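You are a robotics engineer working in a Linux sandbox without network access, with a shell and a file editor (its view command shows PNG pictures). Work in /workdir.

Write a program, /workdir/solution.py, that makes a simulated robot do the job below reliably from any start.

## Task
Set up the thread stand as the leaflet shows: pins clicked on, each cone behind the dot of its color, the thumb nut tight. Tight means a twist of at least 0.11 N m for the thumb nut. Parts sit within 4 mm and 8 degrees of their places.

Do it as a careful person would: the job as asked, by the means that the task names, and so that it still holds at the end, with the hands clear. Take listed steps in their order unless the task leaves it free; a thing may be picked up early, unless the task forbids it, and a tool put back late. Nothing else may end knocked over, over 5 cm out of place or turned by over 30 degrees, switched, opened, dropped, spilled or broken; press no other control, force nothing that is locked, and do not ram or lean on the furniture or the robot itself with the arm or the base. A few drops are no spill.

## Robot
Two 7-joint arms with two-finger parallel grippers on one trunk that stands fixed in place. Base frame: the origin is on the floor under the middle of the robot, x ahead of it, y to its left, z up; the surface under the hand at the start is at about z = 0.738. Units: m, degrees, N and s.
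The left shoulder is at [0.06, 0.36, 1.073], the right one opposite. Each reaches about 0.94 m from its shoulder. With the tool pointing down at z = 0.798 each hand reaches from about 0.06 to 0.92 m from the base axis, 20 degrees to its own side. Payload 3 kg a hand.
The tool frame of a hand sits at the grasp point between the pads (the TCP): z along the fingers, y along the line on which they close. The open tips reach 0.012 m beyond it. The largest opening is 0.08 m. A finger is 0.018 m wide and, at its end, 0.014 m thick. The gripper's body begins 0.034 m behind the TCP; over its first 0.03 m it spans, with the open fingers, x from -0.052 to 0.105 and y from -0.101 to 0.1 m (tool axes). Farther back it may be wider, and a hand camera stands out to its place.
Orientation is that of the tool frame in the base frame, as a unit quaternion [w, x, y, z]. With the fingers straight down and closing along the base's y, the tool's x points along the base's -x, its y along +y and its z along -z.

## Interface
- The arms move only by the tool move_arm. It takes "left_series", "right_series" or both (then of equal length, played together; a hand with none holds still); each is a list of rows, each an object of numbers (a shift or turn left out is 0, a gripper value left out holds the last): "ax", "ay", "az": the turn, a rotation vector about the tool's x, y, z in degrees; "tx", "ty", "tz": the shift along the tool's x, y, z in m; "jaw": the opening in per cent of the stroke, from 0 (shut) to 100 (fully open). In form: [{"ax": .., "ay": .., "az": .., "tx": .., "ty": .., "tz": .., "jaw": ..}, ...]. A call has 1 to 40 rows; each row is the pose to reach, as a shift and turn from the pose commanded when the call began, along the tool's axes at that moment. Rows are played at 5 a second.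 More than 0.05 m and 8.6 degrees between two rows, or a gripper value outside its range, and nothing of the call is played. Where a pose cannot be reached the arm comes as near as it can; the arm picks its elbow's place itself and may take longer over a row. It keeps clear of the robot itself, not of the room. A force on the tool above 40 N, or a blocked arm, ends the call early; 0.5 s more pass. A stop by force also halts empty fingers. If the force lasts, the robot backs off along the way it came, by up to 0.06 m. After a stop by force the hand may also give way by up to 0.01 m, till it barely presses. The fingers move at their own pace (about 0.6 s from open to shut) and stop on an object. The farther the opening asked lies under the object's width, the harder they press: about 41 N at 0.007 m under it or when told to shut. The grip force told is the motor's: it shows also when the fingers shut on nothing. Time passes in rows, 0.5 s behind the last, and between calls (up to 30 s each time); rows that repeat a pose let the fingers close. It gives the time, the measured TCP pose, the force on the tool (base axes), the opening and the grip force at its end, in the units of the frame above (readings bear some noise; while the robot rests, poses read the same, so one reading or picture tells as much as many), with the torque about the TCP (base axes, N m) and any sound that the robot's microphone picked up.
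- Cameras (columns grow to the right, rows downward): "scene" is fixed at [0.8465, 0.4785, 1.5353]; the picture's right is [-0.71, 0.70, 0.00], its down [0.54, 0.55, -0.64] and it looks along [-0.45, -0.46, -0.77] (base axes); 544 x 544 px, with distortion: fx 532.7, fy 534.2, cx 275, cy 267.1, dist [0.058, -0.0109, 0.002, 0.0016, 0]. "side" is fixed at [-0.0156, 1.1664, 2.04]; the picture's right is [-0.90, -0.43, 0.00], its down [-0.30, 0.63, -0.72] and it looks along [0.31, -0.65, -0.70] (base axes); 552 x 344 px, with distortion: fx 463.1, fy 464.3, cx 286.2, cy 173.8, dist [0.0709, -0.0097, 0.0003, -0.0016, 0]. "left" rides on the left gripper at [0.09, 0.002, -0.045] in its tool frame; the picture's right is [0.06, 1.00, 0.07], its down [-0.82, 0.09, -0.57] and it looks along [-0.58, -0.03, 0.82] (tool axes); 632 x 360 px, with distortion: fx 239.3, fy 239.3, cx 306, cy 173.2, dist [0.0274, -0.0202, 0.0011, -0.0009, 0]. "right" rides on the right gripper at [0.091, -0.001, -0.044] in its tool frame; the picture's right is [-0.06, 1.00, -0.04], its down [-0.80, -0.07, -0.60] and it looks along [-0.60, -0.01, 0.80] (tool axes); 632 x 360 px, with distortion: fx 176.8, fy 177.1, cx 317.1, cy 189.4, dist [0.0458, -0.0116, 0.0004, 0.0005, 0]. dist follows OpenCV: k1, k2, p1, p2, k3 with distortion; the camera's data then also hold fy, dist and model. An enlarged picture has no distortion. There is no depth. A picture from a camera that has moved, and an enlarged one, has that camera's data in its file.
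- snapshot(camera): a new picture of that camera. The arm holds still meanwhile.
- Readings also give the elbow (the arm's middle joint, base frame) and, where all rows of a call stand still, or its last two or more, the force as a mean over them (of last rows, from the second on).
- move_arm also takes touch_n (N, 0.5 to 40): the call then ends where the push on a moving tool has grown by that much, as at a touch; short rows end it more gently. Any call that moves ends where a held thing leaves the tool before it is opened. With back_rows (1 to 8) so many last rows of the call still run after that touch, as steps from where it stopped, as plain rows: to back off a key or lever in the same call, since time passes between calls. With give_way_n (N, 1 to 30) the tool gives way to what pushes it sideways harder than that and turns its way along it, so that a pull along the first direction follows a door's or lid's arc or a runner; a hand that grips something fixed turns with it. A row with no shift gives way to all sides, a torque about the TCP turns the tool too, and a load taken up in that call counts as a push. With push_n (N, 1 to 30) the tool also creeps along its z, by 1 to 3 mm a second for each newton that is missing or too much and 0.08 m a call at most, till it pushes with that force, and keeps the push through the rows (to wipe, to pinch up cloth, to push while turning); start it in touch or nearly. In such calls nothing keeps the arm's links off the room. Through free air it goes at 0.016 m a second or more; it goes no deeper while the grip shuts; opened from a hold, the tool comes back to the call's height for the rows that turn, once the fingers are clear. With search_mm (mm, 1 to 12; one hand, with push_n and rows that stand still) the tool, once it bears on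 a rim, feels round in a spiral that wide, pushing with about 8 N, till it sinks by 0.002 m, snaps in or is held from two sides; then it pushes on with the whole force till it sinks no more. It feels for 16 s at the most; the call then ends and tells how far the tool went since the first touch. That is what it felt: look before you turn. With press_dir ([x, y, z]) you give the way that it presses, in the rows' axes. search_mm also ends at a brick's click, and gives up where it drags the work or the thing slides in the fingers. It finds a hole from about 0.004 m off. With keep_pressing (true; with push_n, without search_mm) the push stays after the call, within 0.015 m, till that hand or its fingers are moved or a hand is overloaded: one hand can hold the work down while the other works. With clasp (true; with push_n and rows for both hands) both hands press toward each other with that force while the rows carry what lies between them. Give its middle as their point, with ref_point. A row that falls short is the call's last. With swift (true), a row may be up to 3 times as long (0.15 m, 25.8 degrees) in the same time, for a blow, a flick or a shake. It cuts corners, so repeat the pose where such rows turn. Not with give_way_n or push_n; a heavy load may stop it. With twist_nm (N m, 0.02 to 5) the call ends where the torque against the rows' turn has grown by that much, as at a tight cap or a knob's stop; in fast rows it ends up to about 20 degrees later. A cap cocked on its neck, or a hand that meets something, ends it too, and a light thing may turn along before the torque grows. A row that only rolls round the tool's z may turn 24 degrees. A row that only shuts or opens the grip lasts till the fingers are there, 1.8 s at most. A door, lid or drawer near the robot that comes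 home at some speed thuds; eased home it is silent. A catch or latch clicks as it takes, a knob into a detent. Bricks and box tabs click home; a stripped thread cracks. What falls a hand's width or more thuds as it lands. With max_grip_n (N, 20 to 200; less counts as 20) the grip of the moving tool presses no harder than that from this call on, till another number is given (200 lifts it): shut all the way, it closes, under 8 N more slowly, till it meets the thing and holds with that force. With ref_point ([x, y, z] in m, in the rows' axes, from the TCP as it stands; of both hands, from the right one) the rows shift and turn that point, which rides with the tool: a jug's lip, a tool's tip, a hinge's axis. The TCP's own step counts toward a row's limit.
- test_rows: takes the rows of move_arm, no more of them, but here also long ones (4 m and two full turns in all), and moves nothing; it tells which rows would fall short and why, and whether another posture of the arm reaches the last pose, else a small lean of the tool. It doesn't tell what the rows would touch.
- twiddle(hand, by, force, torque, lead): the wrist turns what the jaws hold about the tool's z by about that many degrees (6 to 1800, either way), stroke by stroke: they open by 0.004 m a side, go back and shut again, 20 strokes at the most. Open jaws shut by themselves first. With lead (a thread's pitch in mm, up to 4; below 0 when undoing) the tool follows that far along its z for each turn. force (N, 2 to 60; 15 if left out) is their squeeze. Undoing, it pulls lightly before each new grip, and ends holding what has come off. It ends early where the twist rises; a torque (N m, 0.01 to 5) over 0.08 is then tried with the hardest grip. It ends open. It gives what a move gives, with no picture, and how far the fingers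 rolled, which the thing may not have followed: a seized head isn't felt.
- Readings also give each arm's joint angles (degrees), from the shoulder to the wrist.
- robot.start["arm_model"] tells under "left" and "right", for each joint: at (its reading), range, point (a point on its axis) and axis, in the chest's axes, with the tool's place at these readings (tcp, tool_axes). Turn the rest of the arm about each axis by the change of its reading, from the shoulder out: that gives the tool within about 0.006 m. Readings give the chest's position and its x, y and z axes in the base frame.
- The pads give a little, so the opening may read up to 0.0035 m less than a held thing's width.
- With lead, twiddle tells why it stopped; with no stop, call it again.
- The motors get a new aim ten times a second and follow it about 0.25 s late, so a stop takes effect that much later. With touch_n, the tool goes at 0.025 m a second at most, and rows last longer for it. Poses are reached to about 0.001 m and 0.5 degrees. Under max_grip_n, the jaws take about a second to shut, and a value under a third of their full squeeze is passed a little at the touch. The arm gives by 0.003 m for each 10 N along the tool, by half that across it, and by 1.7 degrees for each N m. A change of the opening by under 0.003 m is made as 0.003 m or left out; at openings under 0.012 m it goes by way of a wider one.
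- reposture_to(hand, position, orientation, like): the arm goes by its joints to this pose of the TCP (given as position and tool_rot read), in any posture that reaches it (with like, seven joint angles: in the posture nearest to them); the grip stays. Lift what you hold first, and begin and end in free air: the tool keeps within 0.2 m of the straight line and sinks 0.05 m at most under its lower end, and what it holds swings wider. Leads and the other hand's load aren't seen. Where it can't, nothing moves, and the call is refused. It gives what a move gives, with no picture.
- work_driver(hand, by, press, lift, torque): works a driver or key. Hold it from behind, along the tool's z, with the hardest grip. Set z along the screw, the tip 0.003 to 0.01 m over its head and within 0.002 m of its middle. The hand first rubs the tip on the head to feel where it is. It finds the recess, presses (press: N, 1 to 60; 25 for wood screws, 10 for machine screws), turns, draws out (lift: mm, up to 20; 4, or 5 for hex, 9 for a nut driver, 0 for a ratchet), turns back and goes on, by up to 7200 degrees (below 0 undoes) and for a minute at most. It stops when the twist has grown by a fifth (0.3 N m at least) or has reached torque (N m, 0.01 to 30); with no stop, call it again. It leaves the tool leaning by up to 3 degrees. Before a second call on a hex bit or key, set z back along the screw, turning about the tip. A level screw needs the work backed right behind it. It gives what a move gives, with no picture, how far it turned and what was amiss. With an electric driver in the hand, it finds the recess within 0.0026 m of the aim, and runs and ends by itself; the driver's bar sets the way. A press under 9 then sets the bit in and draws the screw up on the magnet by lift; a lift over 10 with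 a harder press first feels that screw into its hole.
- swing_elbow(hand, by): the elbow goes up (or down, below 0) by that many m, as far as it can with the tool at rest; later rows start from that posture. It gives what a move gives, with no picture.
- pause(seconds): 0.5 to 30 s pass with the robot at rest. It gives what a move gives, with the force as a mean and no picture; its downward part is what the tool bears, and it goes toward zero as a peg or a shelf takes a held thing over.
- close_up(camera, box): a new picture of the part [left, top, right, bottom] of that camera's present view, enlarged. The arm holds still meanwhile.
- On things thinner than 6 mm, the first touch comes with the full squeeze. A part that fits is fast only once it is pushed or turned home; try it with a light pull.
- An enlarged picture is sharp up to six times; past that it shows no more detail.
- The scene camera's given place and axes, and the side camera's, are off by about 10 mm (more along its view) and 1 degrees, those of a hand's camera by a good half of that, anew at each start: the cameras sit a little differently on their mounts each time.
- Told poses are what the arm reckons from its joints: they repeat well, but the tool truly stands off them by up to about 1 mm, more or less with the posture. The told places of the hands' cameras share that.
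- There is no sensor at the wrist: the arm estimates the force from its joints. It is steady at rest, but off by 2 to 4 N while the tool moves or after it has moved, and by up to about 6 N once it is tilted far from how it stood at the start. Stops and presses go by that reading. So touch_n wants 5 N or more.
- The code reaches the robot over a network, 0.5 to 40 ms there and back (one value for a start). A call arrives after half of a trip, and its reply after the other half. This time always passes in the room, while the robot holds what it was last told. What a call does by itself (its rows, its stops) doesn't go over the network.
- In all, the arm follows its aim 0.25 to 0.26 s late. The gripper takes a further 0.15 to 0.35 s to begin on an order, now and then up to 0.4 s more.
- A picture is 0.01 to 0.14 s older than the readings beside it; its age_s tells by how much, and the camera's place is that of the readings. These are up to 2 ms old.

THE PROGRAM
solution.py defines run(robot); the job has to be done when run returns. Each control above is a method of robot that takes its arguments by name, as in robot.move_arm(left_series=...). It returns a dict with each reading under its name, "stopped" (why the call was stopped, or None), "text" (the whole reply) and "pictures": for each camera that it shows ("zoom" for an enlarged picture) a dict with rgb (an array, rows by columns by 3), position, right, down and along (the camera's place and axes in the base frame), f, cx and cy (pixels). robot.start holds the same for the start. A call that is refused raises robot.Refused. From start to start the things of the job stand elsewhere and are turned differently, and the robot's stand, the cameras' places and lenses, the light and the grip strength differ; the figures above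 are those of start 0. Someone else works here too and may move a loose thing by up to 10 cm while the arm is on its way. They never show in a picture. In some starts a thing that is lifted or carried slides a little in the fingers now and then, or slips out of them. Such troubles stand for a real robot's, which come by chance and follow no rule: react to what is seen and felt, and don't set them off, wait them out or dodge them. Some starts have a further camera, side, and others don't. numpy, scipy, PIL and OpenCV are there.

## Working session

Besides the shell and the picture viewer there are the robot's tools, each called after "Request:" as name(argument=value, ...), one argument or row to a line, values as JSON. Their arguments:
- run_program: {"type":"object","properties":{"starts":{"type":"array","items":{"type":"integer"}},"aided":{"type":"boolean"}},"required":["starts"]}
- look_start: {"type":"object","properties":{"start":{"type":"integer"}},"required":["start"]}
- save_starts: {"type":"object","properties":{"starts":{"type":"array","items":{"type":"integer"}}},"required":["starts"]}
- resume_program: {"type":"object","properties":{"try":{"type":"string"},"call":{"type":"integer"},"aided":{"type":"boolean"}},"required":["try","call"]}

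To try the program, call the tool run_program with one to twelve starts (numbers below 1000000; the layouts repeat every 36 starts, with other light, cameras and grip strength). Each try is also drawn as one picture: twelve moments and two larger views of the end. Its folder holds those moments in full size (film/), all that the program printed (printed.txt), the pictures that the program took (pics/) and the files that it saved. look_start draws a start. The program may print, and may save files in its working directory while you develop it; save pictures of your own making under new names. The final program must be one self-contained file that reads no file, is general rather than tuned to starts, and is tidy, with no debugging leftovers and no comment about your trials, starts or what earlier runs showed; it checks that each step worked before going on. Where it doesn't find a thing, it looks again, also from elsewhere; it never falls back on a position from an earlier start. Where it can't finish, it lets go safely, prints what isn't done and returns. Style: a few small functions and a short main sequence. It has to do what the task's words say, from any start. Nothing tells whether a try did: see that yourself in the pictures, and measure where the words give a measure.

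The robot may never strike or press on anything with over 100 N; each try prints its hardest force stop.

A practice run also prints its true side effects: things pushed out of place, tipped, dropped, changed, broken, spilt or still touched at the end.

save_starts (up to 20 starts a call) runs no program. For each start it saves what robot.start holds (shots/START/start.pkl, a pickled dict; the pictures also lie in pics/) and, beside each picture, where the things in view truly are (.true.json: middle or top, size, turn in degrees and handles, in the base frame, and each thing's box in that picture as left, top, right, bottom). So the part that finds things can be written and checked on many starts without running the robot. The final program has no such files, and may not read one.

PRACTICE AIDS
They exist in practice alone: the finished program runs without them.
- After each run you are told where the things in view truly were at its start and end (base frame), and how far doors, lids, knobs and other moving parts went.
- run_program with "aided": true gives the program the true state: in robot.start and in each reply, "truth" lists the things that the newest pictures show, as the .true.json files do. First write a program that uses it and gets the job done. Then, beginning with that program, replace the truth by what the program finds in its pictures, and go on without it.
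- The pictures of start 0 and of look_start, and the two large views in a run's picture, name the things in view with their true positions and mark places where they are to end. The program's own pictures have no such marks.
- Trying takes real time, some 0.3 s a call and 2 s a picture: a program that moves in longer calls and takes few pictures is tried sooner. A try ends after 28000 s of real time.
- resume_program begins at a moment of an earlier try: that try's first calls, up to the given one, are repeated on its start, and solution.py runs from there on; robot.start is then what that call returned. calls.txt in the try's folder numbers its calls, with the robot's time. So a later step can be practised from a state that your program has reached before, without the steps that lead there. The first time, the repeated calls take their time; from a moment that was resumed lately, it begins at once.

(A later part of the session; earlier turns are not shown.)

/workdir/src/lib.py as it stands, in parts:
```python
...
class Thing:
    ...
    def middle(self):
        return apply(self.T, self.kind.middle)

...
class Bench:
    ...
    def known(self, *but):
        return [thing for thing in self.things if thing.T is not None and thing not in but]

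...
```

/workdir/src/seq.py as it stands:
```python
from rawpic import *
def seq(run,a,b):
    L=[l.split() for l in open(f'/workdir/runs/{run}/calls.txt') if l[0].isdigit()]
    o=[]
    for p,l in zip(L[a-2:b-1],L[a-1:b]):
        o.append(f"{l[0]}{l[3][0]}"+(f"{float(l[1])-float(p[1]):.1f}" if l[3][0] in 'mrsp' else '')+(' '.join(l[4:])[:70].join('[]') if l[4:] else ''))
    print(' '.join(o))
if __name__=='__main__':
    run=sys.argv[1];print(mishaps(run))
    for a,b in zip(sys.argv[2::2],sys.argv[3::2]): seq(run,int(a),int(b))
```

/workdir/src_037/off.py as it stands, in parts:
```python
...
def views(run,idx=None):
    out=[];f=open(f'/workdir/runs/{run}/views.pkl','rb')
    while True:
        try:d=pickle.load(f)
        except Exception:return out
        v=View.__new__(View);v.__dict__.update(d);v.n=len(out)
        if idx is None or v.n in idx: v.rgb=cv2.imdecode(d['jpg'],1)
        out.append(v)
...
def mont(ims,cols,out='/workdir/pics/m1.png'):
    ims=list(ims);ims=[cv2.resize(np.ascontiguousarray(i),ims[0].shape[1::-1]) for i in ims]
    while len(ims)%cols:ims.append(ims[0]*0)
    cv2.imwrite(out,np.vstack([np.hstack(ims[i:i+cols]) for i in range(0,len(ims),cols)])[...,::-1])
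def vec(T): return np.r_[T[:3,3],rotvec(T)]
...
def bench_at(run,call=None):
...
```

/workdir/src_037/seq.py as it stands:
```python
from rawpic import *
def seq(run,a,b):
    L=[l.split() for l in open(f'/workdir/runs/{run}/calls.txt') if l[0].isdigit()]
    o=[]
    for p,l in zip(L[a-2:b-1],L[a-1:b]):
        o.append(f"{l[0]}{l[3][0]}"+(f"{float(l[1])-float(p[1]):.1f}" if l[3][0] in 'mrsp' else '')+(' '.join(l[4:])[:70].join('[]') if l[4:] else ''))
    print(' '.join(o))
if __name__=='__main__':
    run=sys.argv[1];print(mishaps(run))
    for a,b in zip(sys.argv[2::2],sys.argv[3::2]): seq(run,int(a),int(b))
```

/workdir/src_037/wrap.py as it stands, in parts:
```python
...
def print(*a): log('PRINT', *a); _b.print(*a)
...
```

```bash
cd /workdir/src; sed -n 1,40p p7_job.py; cat p4_bench.py
```

```text
# ---------------------------------------------------------------- handling a part

NUDGES = [(0, 0), (1.3, 0), (-1.3, 0), (0, 1.3), (0, -1.3), (2.6, 0), (-2.6, 0)]     # across and along the jaws
# How far a load may have sunk and swung in the fingers, and how much better it must then fit the picture.
SLIDES = [(0, 0, .06), (9, 0, .1), (18, 0, .15),
          *[(4, side * swung, margin) for swung, margin in ((18, .25), (36, .3), (54, .3)) for side in (-1, 1)]]


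def is_seated(thing, seat):
    if thing.T is None:
        return False
    off = inv(seat.T) @ thing.T
    slack = 4 + seat.entry * Z * (thing.kind is NUT)
    return norm((apply(off, thing.kind.middle) - thing.kind.middle) / slack) < 1 and off[2, 2] > np.cos(np.radians(7))


def approach(bench, arm, goal, hover, thing):
    """Comes down to hover over the goal; gives two views of the thing, taken on the way."""
    heights = hover + np.array([70, 40, 20, 0])
    high = heights[np.isfinite(arm.solve([raised(goal, height) for height in heights])[1]).argmax()]
    travel(bench, arm, raised(goal, high), goal)
    log('joints', arm.joints.round(), (arm.joints - arm.solve([arm.T])[0][0]).round(), 'drift', round(norm(arm.drift(WRIST))))
    far = arm.look(thing.corners)
    if not arm.move(raised(goal, hover), step=20):
        raise Trouble(f'the hand was stopped over the {thing.kind.name}')
    return [far, arm.look(thing.corners)]


def lower(arm, *poses):
    """Goes down to the last pose or to a touch, slowly at the end; gives the way that is left."""
    path = [arm.T, *between([arm.T, *poses], 5)]
    arm.move(*path[1:-2], *between(path[-3:], 2), touch_n=9)
    log('lower', (arm.T - poses[-1])[:3, 3], arm.force)
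    return (arm.T - poses[-1])[2, 3]


def edge_on(thing, view):
    """Whether it is the bar, seen so flat that any line in the picture fits its outline."""
    return thing.kind is BAR and abs((inv(thing.T) @ view.camera)[2, 3] - BAR.middle[2]) < 18

# ---------------------------------------------------------------- the bench

# What goes where on the base: at which height, how much higher it meets its seat, how much higher it is let go.
LEAFLET_STEPS = [(PIN, STUDS, 0, 8, 0), (HOLDER, STUDS, 13, 67, 8), (CONE, STUDS, 17, 63, 1),
                 (LOWER, [SOCKET], 2, 20, 0), (UPPER, [SOCKET], 92, 20, 0),
                 (BAR, [SOCKET], 196.5, 21, 0), (NUT, [SOCKET], 208, 9, 2)]


class Seat:
    """A place for a part, given in the frame of the thing under it. On a mast, it follows that mast."""

    def __init__(self, kind, under, at=(0, 0, 0), entry=0, drop=0, mast=None):
        self.kind, self.under, self.at, self.entry, self.drop = kind, under, np.array(at), entry, drop
        self.mast, self.colour = mast, None

    @property
    def T(self):
        if self.mast and self.mast.seat and self.mast.T is not None:
            return self.mast.T @ pose(self.at - self.mast.seat.at)
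        return self.under.T @ pose(self.at)


class Bench:
    """The arms and all that is known to stand on the table."""

    def __init__(self, robot):
        self.robot, self.arms = robot, [Arm(robot, side) for side in ('left', 'right')]
        self.floor, self.ceiling = 745, 1075
        self.things = [Thing(kind) for kind in (BASE, LEAFLET, BLOCK, BLOCK, *[PIN, HOLDER, CONE] * 4,
                                                LOWER, UPPER, BAR, NUT)]
        self.base = self.things[0]
        (lower,), (upper,) = map(self.all, MASTS)
        self.seats = [Seat(kind, self.base, (*spot, z), entry, drop, {UPPER: lower, BAR: upper, NUT: upper}.get(kind))
                      for kind, spots, z, entry, drop in LEAFLET_STEPS for spot in spots]
        self.workers, self.failures, self.tight = [], [], False
        self.mat = self.blocked = None      # the area where parts may be set down; points in it where they may not

    def all(self, kind):
        return [thing for thing in self.things if thing.kind is kind]

    def free_seats(self):
        return [seat for seat in self.seats if all(thing.seat is not seat for thing in self.things)]

    def covered(self):
        """The mounted things that have another one on top of them."""
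        mounted = [thing for thing in self.things if thing.seat]
        return [a for a, b in product(mounted, mounted) if unit(b.seat.at - a.seat.at)[2] > .999]

    def carrier(self, thing):
        return next((arm for arm in self.arms if arm.load is thing), None)

    def move_base(self, T):
        for thing in self.known():
            if thing.seat:
                thing.T = T @ inv(self.base.T) @ thing.T
        self.base.T = T

    def known(self, *but):
        return [thing for thing in self.things if thing.T is not None and thing not in but]

    def bodies(self, *but):
        return [(thing.T, thing.kind.shape) for thing in self.known(*but)]

    def cloud(self, *but):
        return obstacles(self.known(*but))


def obstacles(items):
    """Points on these things or filled seats, and under the bar, where no hand gets from above."""
    return np.concatenate([np.zeros((0, 3))] + [apply(item.T, item.kind.skin) - depth * Z for item in items
                                                for depth in range(0, 170 if item.kind is BAR else 1, 20)])


def clearance(shape, T, cloud):
    """How far a shape at that pose keeps from the points, up to 20 mm."""
    local, corners = apply(inv(T), cloud), rings(shape, 16).reshape(-1, 3)
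    near = ((local > corners.min(0) - 20) & (local < corners.max(0) + 20)).all(1)
    return gap(shape, local[near]).min(initial=20)


def crossing(arm, goal):
    """Poses from the tool's to the goal; the wrist turns the way round that its joint allows."""
    lean = swing(arm.T[:3, 2], goal[:3, 2])
    wrist = (arm.solve([goal])[0][0, 6] - arm.joints[6]) * (arm.axes[6] @ arm.tcp[:3, 2])
    roll = wrist + wrap(rotvec(inv(pose(turn=lean) @ arm.T) @ goal)[2] - wrist)
    shift = (goal - arm.T)[:3, 3]
    shares = np.linspace(0, 1, int(max(norm(shift) / 33, np.hypot(norm(lean), roll) / 7.3)) + 2)[:, None]
    return pose(arm.T[:3, 3] + shares * shift, shares * lean) @ pose(turn=rotvec(arm.T)) @ pose(turn=shares * roll * Z)


def go(arm, *poses):
    if not arm.move(*poses) or norm(arm.T - poses[-1]) > 15:
        raise Trouble(f'the {arm.side} hand was stopped on its way, or lost its load')
    arm.raise_elbow()


def reposture(bench, arm, goal):
    """Takes the arm by its joints, high over the table, into the planned posture above the goal."""
    log('reposture', arm.joints.round())
    here, there = (raised(T, max(bench.ceiling + 30 - T[2, 3], 0)) for T in (arm.T, goal))
    arm.move(here)
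    joints = arm.solve([there])[0][0]
    try:
        arm.take_posture(joints)
    except arm.robot.Refused:
        log('via home')
        arm.unwind()
        arm.take_posture(joints)


def travel(bench, arm, goal, *then):
    """Brings the hand to the goal over all that is in the way, in a posture that can go on to `then`."""
    for other in bench.arms:
        if other is not arm and goal is not arm.home and norm(other.T - other.home) > 20:
            travel(bench, other, other.home)
    path, cloud = crossing(arm, goal), bench.cloud(arm.load)
    if len(bench.known()) < len(bench.things):
        path[:, 2, 3] = path[:, 2, 3].clip(bench.ceiling)
    parts = [(hand(round(arm.opening)), np.eye(4))] + ([(arm.load.kind.shape, inv(arm.grip))] if arm.load else [])
    while any(clearance(shape, T @ held, cloud) < 10 for T in between(path, 15)[:-1] for shape, held in parts):
        path[:, 2, 3] = np.maximum(path[:, 2, 3], path[:, 2, 3].min() + 20)
    if arm.can_follow([*path[::3], path[-1], goal, *then]):
        go(arm, *path, goal)
        if not then or norm(arm.drift(WRIST)) < 50:
            return
    reposture(bench, arm, goal)
    go(arm, goal)


def viewpoints(bench, arm, point, count, slant, aside=0):
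    """High, unlike poses from which the camera has the point that far aside of its picture's middle."""
    poses = np.array([pose(turn=yaw * Z) @ DOWN @ pose(turn=[roll, pitch, 0]) for yaw, pitch, roll
                      in product(range(0, 360, 30), (-10, 5, 20, 35), (-20, 0, 20))])
    cameras = poses @ arm.mount
    rays = cameras[:, :3, :3] @ unit(Z + aside * X)
    distance = (point[2] - bench.ceiling - cameras[:, 2, 3].clip(30)) / rays[:, 2]
    poses[:, :3, 3] = point - cameras[:, :3, 3] - rays * distance[:, None]
    usable = np.flatnonzero(arm.solve(poses)[1] < 1.5)
    usable = usable[np.argsort(rays[usable, 2])]
    usable = usable[:max(4 * count, (-rays[usable, 2] > np.cos(np.radians(slant))).sum())]
    traits, chosen = np.c_[rays, .4 * poses[:, :3, 0]], list(usable[:1])
    while len(chosen) < min(count, len(usable)):
        chosen.append(usable[norm(traits[usable, None] - traits[chosen], axis=2).min(1).argmax()])
    return list(poses[chosen])


def tour(bench, arm, poses):
    """Yields at each of the poses that the hand gets to, in an order that spares the wrist."""
    wrists = arm.solve([arm.T, *poses])[0][:, 6]
    for k in np.argsort(wrists[1:] * np.sign(wrists.mean() - wrists[0])):
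        try:
            travel(bench, arm, poses[k])
        except arm.robot.Refused:
            continue
        yield
```

```bash
cd /workdir/src; cat off.py raw.py pics.py | head -120; sed -n 140,260p ../runs/037_start550336/log.txt | cut -c1-200 | grep -v elbow | grep -v swung | head -70; sed -n 283,290p ../runs/037_start550336/calls.txt | cut -c1-400
```

```text
import sys,pickle,glob,time,re,os
sys.path.insert(0,'/workdir/src')
from lib import *
import lib
np.set_printoptions(suppress=True,precision=2,linewidth=200)
def views(run,idx=None):
    out=[];f=open(f'/workdir/runs/{run}/views.pkl','rb')
    while True:
        try:d=pickle.load(f)
        except Exception:return out
        v=View.__new__(View);v.__dict__.update(d);v.n=len(out)
        if idx is None or v.n in idx: v.rgb=cv2.imdecode(d['jpg'],1)
        out.append(v)
def tags(run,tag):
    return [(int(m[0]),m[1]) for m in re.findall(r'\|v(\d+)\] '+tag+r' (\w+)',open(f'/workdir/runs/{run}/log.txt').read())]
KINDS={'base':BASE,'spool pin':PIN,'holder':HOLDER,'thread cone':CONE,'lower':LOWER,'upper':UPPER,'bar':BAR}
def truth(s):
    import json
    T={}
    for f in glob.glob(f'/workdir/shots/{s}/pics/*.true.json'):
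        for t in json.load(open(f))['things']: T[(t['name'],tuple(t['centre']))]=t
    return things_of(T.values())
def things_of(L):
    out=[]
    for t in L:
        k=[v for n,v in KINDS.items() if n in t['name']]
        if not k: continue
        th=Thing(k[0],pose(np.array(t['centre'])*1000,t['yaw']*Z)@pose(turn=t['tilt']*Y)@pose(-(2 if k[0] is BASE else t['size'][2]*500)*Z));th.name=t['name'];th.tilt=t['tilt'];out.append(th)
    return out
def draw(v,things,z=1,bodies=(),col=(255,0,255)):
    im=cv2.resize(v.rgb,None,fx=z,fy=z,interpolation=cv2.INTER_CUBIC)
    for th in things:
        T,S=(th.T,th.kind.shape) if isinstance(th,Thing) else th
        eye=v.camera[:3,3];P=apply(T,outline(S,apply(inv(T),eye),int(60+3*th.kind.radius) if isinstance(th,Thing) else 1500)[0]);P=P[in_sight(P,eye,[(T,S)])]
        for x,y in (v.pixels(P)+.5)*z-.5:
            if 0<=x<im.shape[1] and 0<=y<im.shape[0]: cv2.circle(im,(int(x*16),int(y*16)),10,col,-1,cv2.LINE_AA,4)
    return im[::-1,::-1]
def mont(ims,cols,out='/workdir/pics/m1.png'):
    ims=list(ims);ims=[cv2.resize(np.ascontiguousarray(i),ims[0].shape[1::-1]) for i in ims]
    while len(ims)%cols:ims.append(ims[0]*0)
    cv2.imwrite(out,np.vstack([np.hstack(ims[i:i+cols]) for i in range(0,len(ims),cols)])[...,::-1])
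def vec(T): return np.r_[T[:3,3],rotvec(T)]
def top(b,extra=(),size=620,sc=.62):
    im=np.full((size*2//3,size,3),255,'u1');c=b.base.T[:2,3]
    px=lambda P:np.int32(np.c_[size/2-(P[:,1]-c[1])*sc,size/3-(P[:,0]-c[0])*sc])
    for T,S,col in [(t.T,t.kind.shape,(0,0,0)) for t in b.known()]+[(T,S,(255,0,0)) for T,S in extra]:
        for r in rings(S,16): cv2.polylines(im,[cv2.convexHull(px(apply(T,r.reshape(-1,3))))],True,col,1,cv2.LINE_AA)
    if hasattr(b,'mat'): cv2.polylines(im,[cv2.convexHull(px(b.mat.points))],True,(0,160,0),1)
    return im
NAMES={k.name:k for k in(BASE,PIN,HOLDER,CONE,LOWER,UPPER,BAR,NUT,BLOCK,LEAFLET)}
lib.log=lambda *a:None
def bench_at(run,call=None):
    fs=sorted(glob.glob(f'/workdir/runs/{run}/scene_*.pkl'),key=lambda f:int(re.search(r'_(\d+).pkl',f)[1]))
    sc=pickle.load(open(fs[0] if call is None else f'/workdir/runs/{run}/scene_{call}.pkl','rb'))
    class R: start=pickle.load(open(f'/workdir/runs/{run}/start.pkl','rb'))
    b=Bench(R);b.floor=sc['floor'];b.mat=ConvexHull(sc['mat']);b.blocked=sc['supports']
    for t,(n,T,s),k in zip(b.things,sc['things'],sc['seat']): t.T,t.support,t.seat=T,s,None if k is None else b.seats[k]
    for t,c in zip(b.things+b.seats,sc['colours']): t.colour=c
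    for a in b.arms:
        if a.side in sc['mounts']: a.mount=sc['mounts'][a.side];b.workers.append(a)
    return b
def replay_survey(run,call,v0,v1,lost=()):
    b=bench_at(run,call);V=views(run,range(v0,v1))[v0:v1]
    for k in lost:
        for t in b.all(k):
            if not t.seat: t.T=None
    area = raised(b.base.T, -PLATE) @ pose(turn=Z * 180 * (b.base.T[0, 1] < 0))
    review(b,V);search(b,V,area,[0]);return b,V
def best_view(V,p,k=0):
    s=sorted(V,key=lambda v:norm(v.pixels(p[None])[0]-[316,180]));return s[k]
from off import *
import json
def raw_view(run,call,arm,opening):
    fs=sorted(glob.glob(f'/workdir/runs/{run}/pics/*zoom*.png'),key=lambda f:int(os.path.basename(f).split('_')[0]))
    calls=[int(l.split()[0]) for l in open(f'/workdir/runs/{run}/calls.txt') if 'close_up' in l]
    f=fs[calls.index(call)];p=json.load(open(f[:-3]+'json'));p['rgb']=np.ascontiguousarray(cv2.imread(f)[...,::-1])
    arm.T=camera_pose(p)@inv(arm.told_mount);arm.opening=opening
    return View(p,arm.T@arm.mount,(arm.T,hand(opening)[:7]))
from rawpic import *
ims=[]
for a in sys.argv[1:]:
    if 'start' in a: run=a;continue
    ims.append(cv2.putText(cv2.resize(pic(run,int(a)),(474,270)),run[-3:]+' '+a,(5,20),0,.6,(255,0,255),2))
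mont(ims,3)
[673|c449|v176] lower [-1.1 -0.7 24.3] [0.9 0.9 1.2]
[674|c450|v176] move_arm STOP stopped in row 3 (left hand): the force on the tool changed by as much as was asked; the commanded pose now lies on the row's line, as far along as the tool got
[674|c450|v176] lower [-1.2 -1.1 30.1] [1.1 0.1 1.6]
[675|c452|v177] grip [(0.18), (0.18)] [ 0. -0. 0.1] [-0. -0.3 -0. ] 7.9
[677|c453|v177] move_arm STOP stopped in row 5 (left hand): the force on the tool changed by as much as was asked; the commanded pose now lies on the row's line, as far along as the tool got
[677|c453|v177] lower [-0.3 0.6 24.1] [1.7 0.2 1.4]
[678|c454|v177] move_arm STOP stopped in row 3 (left hand): the force on the tool changed by as much as was asked; the commanded pose now lies on the row's line, as far along as the tool got
[678|c454|v177] lower [-0.1 1.1 30. ] [1.5 0. 2.2]
[680|c456|v178] grip [(0.19), (0.19)] [-0. -0.2 0.2] [0. 0. 0.1] 7.9
[682|c457|v178] move_arm STOP stopped in row 5 (left hand): the force on the tool changed by as much as was asked; the commanded pose now lies on the row's line, as far along as the tool got
[682|c457|v178] lower [ 1.2 -1.2 23.4] [ 1.5 -0.7 1.6]
[683|c458|v178] move_arm STOP stopped in row 2 (left hand): the force on the tool changed by as much as was asked; the commanded pose now lies on the row's line, as far along as the tool got
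[683|c458|v178] lower [ 1.1 -1.4 29.4] [ 1.3 -0.7 1.3]
[684|c460|v179] grip [(0.18), (0.18)] [ 0.2 -0.1 0.4] [-0. -1.1 -0.1] 7.9
[686|c461|v179] move_arm STOP stopped in row 4 (left hand): the force on the tool changed by as much as was asked; the commanded pose now lies on the row's line, as far along as the tool got
[686|c461|v179] lower [ 0.6 2.4 22.8] [1. 0.6 1.2]
[687|c462|v179] move_arm STOP stopped in row 2 (left hand): the force on the tool changed by as much as was asked; the commanded pose now lies on the row's line, as far along as the tool got
[687|c462|v179] lower [ 0.7 1.7 28.6] [ 0.8 -0.3 0.7]
[688|c464|v180] grip [(0.21), (0.21)] [ 0.1 -0.3 0.3] [ 0. -0.8 -0.2] 7.9
[690|c465|v180] move_arm STOP stopped in row 5 (left hand): the force on the tool changed by as much as was asked; the commanded pose now lies on the row's line, as far along as the tool got
[690|c465|v180] lower [-3.1 -1.3 21.5] [ 0.6 -0.1 1. ]
[692|c466|v180] move_arm STOP stopped in row 2 (left hand): the force on the tool changed by as much as was asked; the commanded pose now lies on the row's line, as far along as the tool got
[692|c466|v180] lower [-3.1 -1.4 27.5] [1.1 0.2 2.3]
[693|c467|v180] PRINT the pin does not go on; looking again
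[693|c467|v180] None
[776|c540|v212] base 0.62 [707.3 31.8 761.4] [ 0. 0. -130.3]
[776|c540|v212] survey [('base', 0.0), ('leaflet', 0.75), ('block', 0.0), ('block', 0.0), ('pin', 0.65), ('holder', 0.72), ('cone', 0.8), ('pin', 0.75), ('holder', 0.67), ('cone', 0.63), ('pin', 0.66)
[776|c540|v212] PLAN pin [ 785. 205. 1064.] left lean -94 grip [-5.2 0.6 30.2] open 17 cost 12 -> ('spot', ([640., 108., 758.]))
[793|c543|v212] joints [ 4. 30. 23. 115. -22. 37. -119.] [-15. 2. 15. -1. -12. 2. 8.] drift 12
[795|c547|v215] grip [(0.61), (0.25)] [-1.7 1.3 11.3] [ -0.1 -45.3 -0.2] 7.9
[795|c547|v215] None
[799|c549|v215] move_arm STOP stopped in row 9 (left hand): the held thing left the tool; the commanded pose is now the measured one
[880|c619|v247] base 0.67 [707.3 31.9 761.4] [ 0. 0. -130.2]
[880|c619|v247] survey [('base', 0.0), ('leaflet', 0.74), ('block', 0.0), ('block', 0.0), ('pin', 0.78), ('holder', 0.73), ('cone', 0.82), ('pin', 0.77), ('holder', 0.72), ('cone', 0.8), ('pin', 0.77)
[880|c619|v247] PLAN pin [ 784. 203. 1060.] left lean -48 grip [-14.7 -0.7 36.4] open 9 cost 18 -> ('spot', ([521., -18., 758.]))
[900|c623|v247] joints [ -4. 29. 32. 123. 64. 38. 28.] [-8. 2. 8. 0. -4. -3. 2.] drift 3
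[902|c627|v250] PRINT the pin slipped out of the fingers; looking again
[902|c627|v250] PRINT Giving up: too many troubles
[915|c636|v250] PRINT Not done: pin not mounted
[915|c636|v250] PRINT Not done: holder not mounted
[915|c636|v250] PRINT Not done: holder not mounted
[915|c636|v250] PRINT Not done: holder not mounted
[915|c636|v250] PRINT Not done: holder not mounted
[915|c636|v250] PRINT Not done: cone not mounted
[915|c636|v250] PRINT Not done: cone not mounted
[915|c636|v250] PRINT Not done: cone not mounted
[915|c636|v250] PRINT Not done: cone not mounted
[915|c636|v250] PRINT Not done: lower mast not mounted
[915|c636|v250] PRINT Not done: upper mast not mounted
[915|c636|v250] PRINT Not done: guide bar not mounted
[915|c636|v250] PRINT Not done: thumb nut not mounted
[915|c636|v250] PRINT Not done: the thumb nut is not tight
[915|c636|v250] cpu 179
283 457.2 s close_up
284 457.9 s test_rows
285 461.0 s move_arm
286 461.0 s close_up
287 462.4 s move_arm
288 463.4 s pause
289 465.7 s move_arm
290 466.7 s pause
```

```bash
cd /workdir/src; cat p1_shapes.py
```

```text
"""Sets up the thread stand: pins, holders, cones, masts, guide bar and thumb nut.

Every part is found by fitting the edges of its shape to pictures of the hand cameras.
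Lengths are in mm, angles in degrees; a pose is a 4 x 4 matrix in the robot's base frame.
"""
from collections import namedtuple
from contextlib import suppress
from functools import cache
from itertools import islice, product, takewhile

import cv2
import numpy as np
from numpy.linalg import inv, norm
from scipy.optimize import least_squares, linear_sum_assignment
from scipy.spatial import ConvexHull, KDTree
from scipy.spatial.distance import cdist
from scipy.spatial.transform import Rotation

X, Y, Z = np.eye(3)


class Trouble(Exception):
    """A step did not work."""


# ---------------------------------------------------------------- poses

def pose(shift=(0, 0, 0), turn=(0, 0, 0)):
    """The pose, or row of poses, with that shift and rotation vector."""
    shift, turn = np.broadcast_arrays(shift, turn)
    T = np.zeros(shift.shape[:-1] + (4, 4))
    T[..., :3, :3] = Rotation.from_rotvec(np.array(turn, float), degrees=True).as_matrix()
    T[..., :3, 3], T[..., 3, 3] = shift, 1
    return T


def frame(axes, metres):
    """The pose with these axes and this origin, as the robot tells them."""
    return pose(1000 * np.array(metres), rotvec(np.transpose(axes)))


def rotvec(T):
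    return Rotation.from_matrix(T[..., :3, :3]).as_rotvec(degrees=True)


def apply(T, points):
    return points @ T[:3, :3].T + T[:3, 3]


def raised(T, height):
    return pose(height * Z) @ T


def unit(vectors):
    return vectors / np.maximum(norm(vectors, axis=-1, keepdims=True), 1e-9)


def wrap(angle, period=360):
    return (angle + period / 2) % period - period / 2


def swing(a, b):
    """The rotation vector that takes direction a to direction b."""
    axis = np.cross(a, b)
    return unit(axis) * np.degrees(np.arctan2(norm(axis), a @ b))


DOWN = pose(turn=180 * Y)


# ---------------------------------------------------------------- shapes

def solid(z0, z1, r0, r1=None, core=(0, 0), at=(0, 0), rims=(1, 1)):
    """An upright frustum whose section is a rectangle of half sides `core`, grown by r."""
    return [*at, *core, z0, z1, r0, r0 if r1 is None else r1, *rims]


def box(z0, z1, half_x, half_y, r=1, **more):
    return solid(z0, z1, r, core=(half_x - r, half_y - r), **more)


def line(z, r, **more):
    """A closed line on a level face: a printed ring or the mouth of a hole."""
    return solid(z, z, r, rims=(1, 0), **more)


def gap(shape, points):
    """The signed distance of points from a shape, which is an array of solids."""
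    x, y, a, b, z0, z1, r0, r1 = shape[shape[:, 5] > shape[:, 4], :8].T
    dx, dy, z = abs(points[..., :1] - x) - a, abs(points[..., 1:2] - y) - b, points[..., 2:]

    def corner(u, v):
        return np.where((u > 0) & (v > 0), np.sqrt(u * u + v * v), np.maximum(u, v))

    side = corner(dx, dy) - r0 - (r1 - r0) * np.clip((z - z0) / (z1 - z0), 0, 1)
    return corner(side, np.maximum(z0 - z, z - z1)).min(-1)


def rings(shape, count=96):
    """The lower and upper rim of each solid, as polygons."""
    angles = (np.arange(count) + .5) * 2 * np.pi / count
    out, s = np.c_[np.cos(angles), np.sin(angles)], shape[:, None, None]
    level = s[..., :2] + np.sign(out) * s[..., 2:4] + out * shape[:, 6:8, None, None]
    return np.concatenate([level, shape[:, 4:6, None, None].repeat(count, 2)], -1)


def outline(shape, eye, count):
    """Evenly spread points and tangents on the rims and silhouettes, as seen from eye."""
    here = rings(shape)
    ahead, low, high, rims = np.roll(here, -1, 2), here[:, 0], here[:, 1], shape[:, 8:] > 0
    facing = (np.cross(ahead[:, 0] - low, high - low) * (eye - low)).sum(-1) > 0
    sides = facing != np.roll(facing, 1, 1)
    starts = np.r_[here[rims].reshape(-1, 3), low[sides]]
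    ends = np.r_[ahead[rims].reshape(-1, 3), high[sides]]
    run = np.cumsum(norm(ends - starts, axis=1))
    marks = (np.arange(count) + .5) * run[-1] / count
    k = np.searchsorted(run, marks)
    tangents = unit(ends - starts)[k]
    return ends[k] - tangents * (run[k] - marks)[:, None], tangents


def skin(shape, step):
    """Points on the surface, about a step apart."""
    corners = rings(shape).reshape(-1, 3)
    spans = [slice(a - 1, b + step, step) for a, b in zip(corners.min(0), corners.max(0))]
    points = np.mgrid[spans].reshape(3, -1).T
    points = points[abs(gap(shape, points) - step / 2) <= step / 2]
    away = gap(shape, points)[:, None]
    return points - away * unit(gap(shape, points[:, None] + .01 * np.eye(3)) - away)


class Kind:
    """A sort of thing. Its z axis points up where it is mounted.

    turns: in how many ways round it fits; rests: the tilts at which it may lie;
    grips: (x, z, width, cost) of the places to hold it by.
    """

    def __init__(self, name, solids, turns=24, rests=(0,), grips=()):
        self.name, self.shape = name, np.array(solids, float)
        self.turns, self.rests, self.grips = turns, rests, grips
        self.corners = rings(self.shape, 16).reshape(-1, 3)
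        self.middle = (self.corners.min(0) + self.corners.max(0)) / 2
        self.radius = norm(self.corners - self.middle, axis=1).max()
        self.skin = skin(self.shape, 5 + self.radius / 25)


def resting(kind, tilt):
    """The pose of a thing that lies at that tilt on the plane z = 0, its middle over the origin."""
    T = pose(turn=tilt * Y) @ pose(-kind.middle)
    return raised(T, -apply(T, kind.corners)[:, 2].min())


class Thing:
    """A thing, its pose (None while unknown) and the seat that it is mounted on, if any."""

    def __init__(self, kind, T=None):
        self.kind, self.T = kind, T
        self.colour = self.seat = None
        self.support, self.cleared = 0, False

    @property
    def middle(self):
        return apply(self.T, self.kind.middle)

    @property
    def corners(self):
        return apply(self.T, self.kind.corners)


STUDS = [(x, -18) for x in (-99, -33, 33, 99)]
DOTS = [(x, -50) for x, _ in STUDS]
SOCKET = (0, 44)
PLATE = 18      # the height of the base's top over the mat

BASE = Kind('base', [
    box(-16, -3, 137, 62, 14), solid(-3, 0, 14, 11, core=(123, 48), rims=(0, 1)),
    box(0, 22, 13, 13, 3, at=SOCKET), line(22, 1, core=(6.5, 6.5), at=SOCKET),
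    *[line(0, r, at=dot) for dot in DOTS for r in (5.9, 7.5)],
    *[solid(0, 6.9, 5, at=stud) for stud in STUDS],
    *[solid(6.9, 8, 5, 3.9, at=stud, rims=(0, 1)) for stud in STUDS]], turns=1)
PIN = Kind('pin', [solid(0, 13, 13), solid(13, 78.5, 4), solid(78.5, 80, 4, 2.5, rims=(0, 1))],
           rests=(0, 97), grips=[(0, 62, 8, 0), (0, 70, 8, .5), (0, 50, 8, 1), (0, 30, 8, 1.5), (0, 6, 26, 9)])
HOLDER = Kind('holder', [solid(0, 3.5, 18.8), solid(3.5, 38, 13.3, 10.2), line(38, 4.5)],
              rests=(0, 15, 104), grips=[(0, 32, 22, 0), (0, 40, 21, 9), (0, 18, 24, 9)])
CONE = Kind('cone', [solid(0, 2, 23, rims=(1, 0)), solid(2, 68, 24.2, 17.5), solid(68, 77, 10.8),
                     line(77, 7.6)], rests=(0, 96), grips=[(0, 60, 38, 0), (0, 35, 43, 9)])
LOWER = Kind('lower mast', [box(0, 20, 6, 6), box(20, 110, 10, 10, 2), line(110, 1, core=(6.5, 6.5))],
             turns=4, rests=(0, 90),
             grips=[(0, 92, 20, 0), (0, 104, 20, 6), (0, 65, 20, 3), (0, 35, 20, 6), (0, 8, 12, 9)])
UPPER = Kind('upper mast', [box(0, 20, 6, 6), box(20, 104, 8.5, 8.5, 1.5), box(104, 112, 6, 6),
                            solid(112, 125, 3)],
             turns=4, rests=(0, 90), grips=[(0, 96, 17, 0), (0, 65, 17, 3), (0, 35, 17, 6), (0, 8, 12, 9)])
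BAR = Kind('guide bar', [
    *[box(1, 8.3, 52.5, 8, 1.5, at=(x, 0)) for x in (-62.5, 62.5)],
    box(0, 9.5, 12, 12, 2), line(9.5, .5, core=(6.5, 6.5)),
    *[line(8.3, r, at=(x, 0)) for x, _ in STUDS for r in (3, 5)]],
    turns=2, grips=[(0, 5, 24, 0)] + [(side * x, 5, 16, cost) for x, cost in ((50, .7), (68, 1.7), (86, 2.7), (104, 9))
                                      for side in (-1, 1)])
NUT = Kind('thumb nut', [solid(0, 15.5, 13.8), solid(15.5, 16.5, 13.8, 12.8, rims=(0, 1))],
           grips=[(0, 15, 27, 0), (0, 21, 27, 9)])
BLOCK = Kind('block', [box(-1, 19, 18, 18, 1.5)], turns=4)
LEAFLET = Kind('leaflet', [box(0, 302, 1.5, 213)], turns=1, rests=(30,))
MASTS = LOWER, UPPER


@cache
def hand(opening):
    """The gripper with its camera and wrist, in the tool frame."""
    fingers = [box(z0, z1, half_x, half_y, at=(0, side * (opening / 2 + out))) for side in (-1, 1)
               for z0, z1, half_x, half_y, out in ((-8, 12, 9, 7, 7), (-14, -2, 10, 7, 14), (-34, -14, 11, 9, 18))]
    return np.array(fingers + [
        solid(-93, -34, 16, 12, core=(10, 91)), box(-88, -42, 18, 23, at=(-37, 0)),
        box(-89, -47, 21, 19, at=(90, 0)), box(-100, -65, 30, 10, at=(50, 0)),
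        solid(-260, -90, 50), box(-148, -107, 30, 30, 15, at=(0, 65))])
```

```bash
cd /workdir/src; cat > t1.py <<'E'
from off import *
run='037_start550336'
b=bench_at(run,273)
V=views(run,[103,104,105,138,171,172,173,212,213,214])
mont([V[i].rgb[::-1,::-1] for i in (103,104,105,138,171,172,173,213,214)],3)
for i in (103,104,105,138,171,172,173): print(i,vec(V[i].own_hand[0]),V[i].opening)
for t in b.known(): print(t.kind.name,t.middle.round())
print(b.floor)
E
python t1.py; python - <<'E'
import cv2
im=cv2.imread('/workdir/pics/m1.png');cv2.imwrite('/workdir/pics/m1.png',cv2.resize(im,None,fx=.75,fy=.75,interpolation=cv2.INTER_AREA))
E
python seq.py 037_start550336 280 290 2>&1 | tail -12 | cut -c1-300
```

```text
103 [ 603.67   99.83  812.12 -119.75 -133.46   -0.69] 19.0
104 [ 604.67   99.1   810.89 -118.34 -135.55    0.24] 6.8
105 [675.82 174.8  850.35 171.78  53.63  -0.55] 7.2
138 [674.88 175.04 852.08 171.55  53.9   -1.15] 7.2
171 [ 674.71  176.07  852.05 -171.79  -53.24    1.07] 7.8
172 [676.84 174.1  795.46 171.62  54.14  -0.36] 7.9
173 [676.84 174.1  795.46 171.62  54.13  -0.35] 7.9
base [707.  31. 763.]
leaflet [ 947. -124.  870.]
block [ 577. -287.  753.]
block [ 634. -230.  753.]
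pin [715.  67. 800.]
holder [ 474. -170.  763.]
cone [902. 147. 781.]
pin [629. -33. 800.]
holder [543. -96. 762.]
cone [823. 219. 782.]
pin [757. 118. 800.]
holder [ 482. -250.  762.]
cone [939. 212. 782.]
pin [605.  90. 753.]
holder [ 673. -272.  760.]
cone [845. 296. 782.]
lower mast [ 577. -287.  799.]
upper mast [ 634. -230.  806.]
guide bar [801. -96. 754.]
thumb nut [ 566. -213.  751.]
743.010543759887
[287, 361, 467, 547]
280m4.2 281m1.1 282m3.3 283c 284t 285m3.1 286c 287m1.4 288p1.0 289m2.3 290p1.0
```

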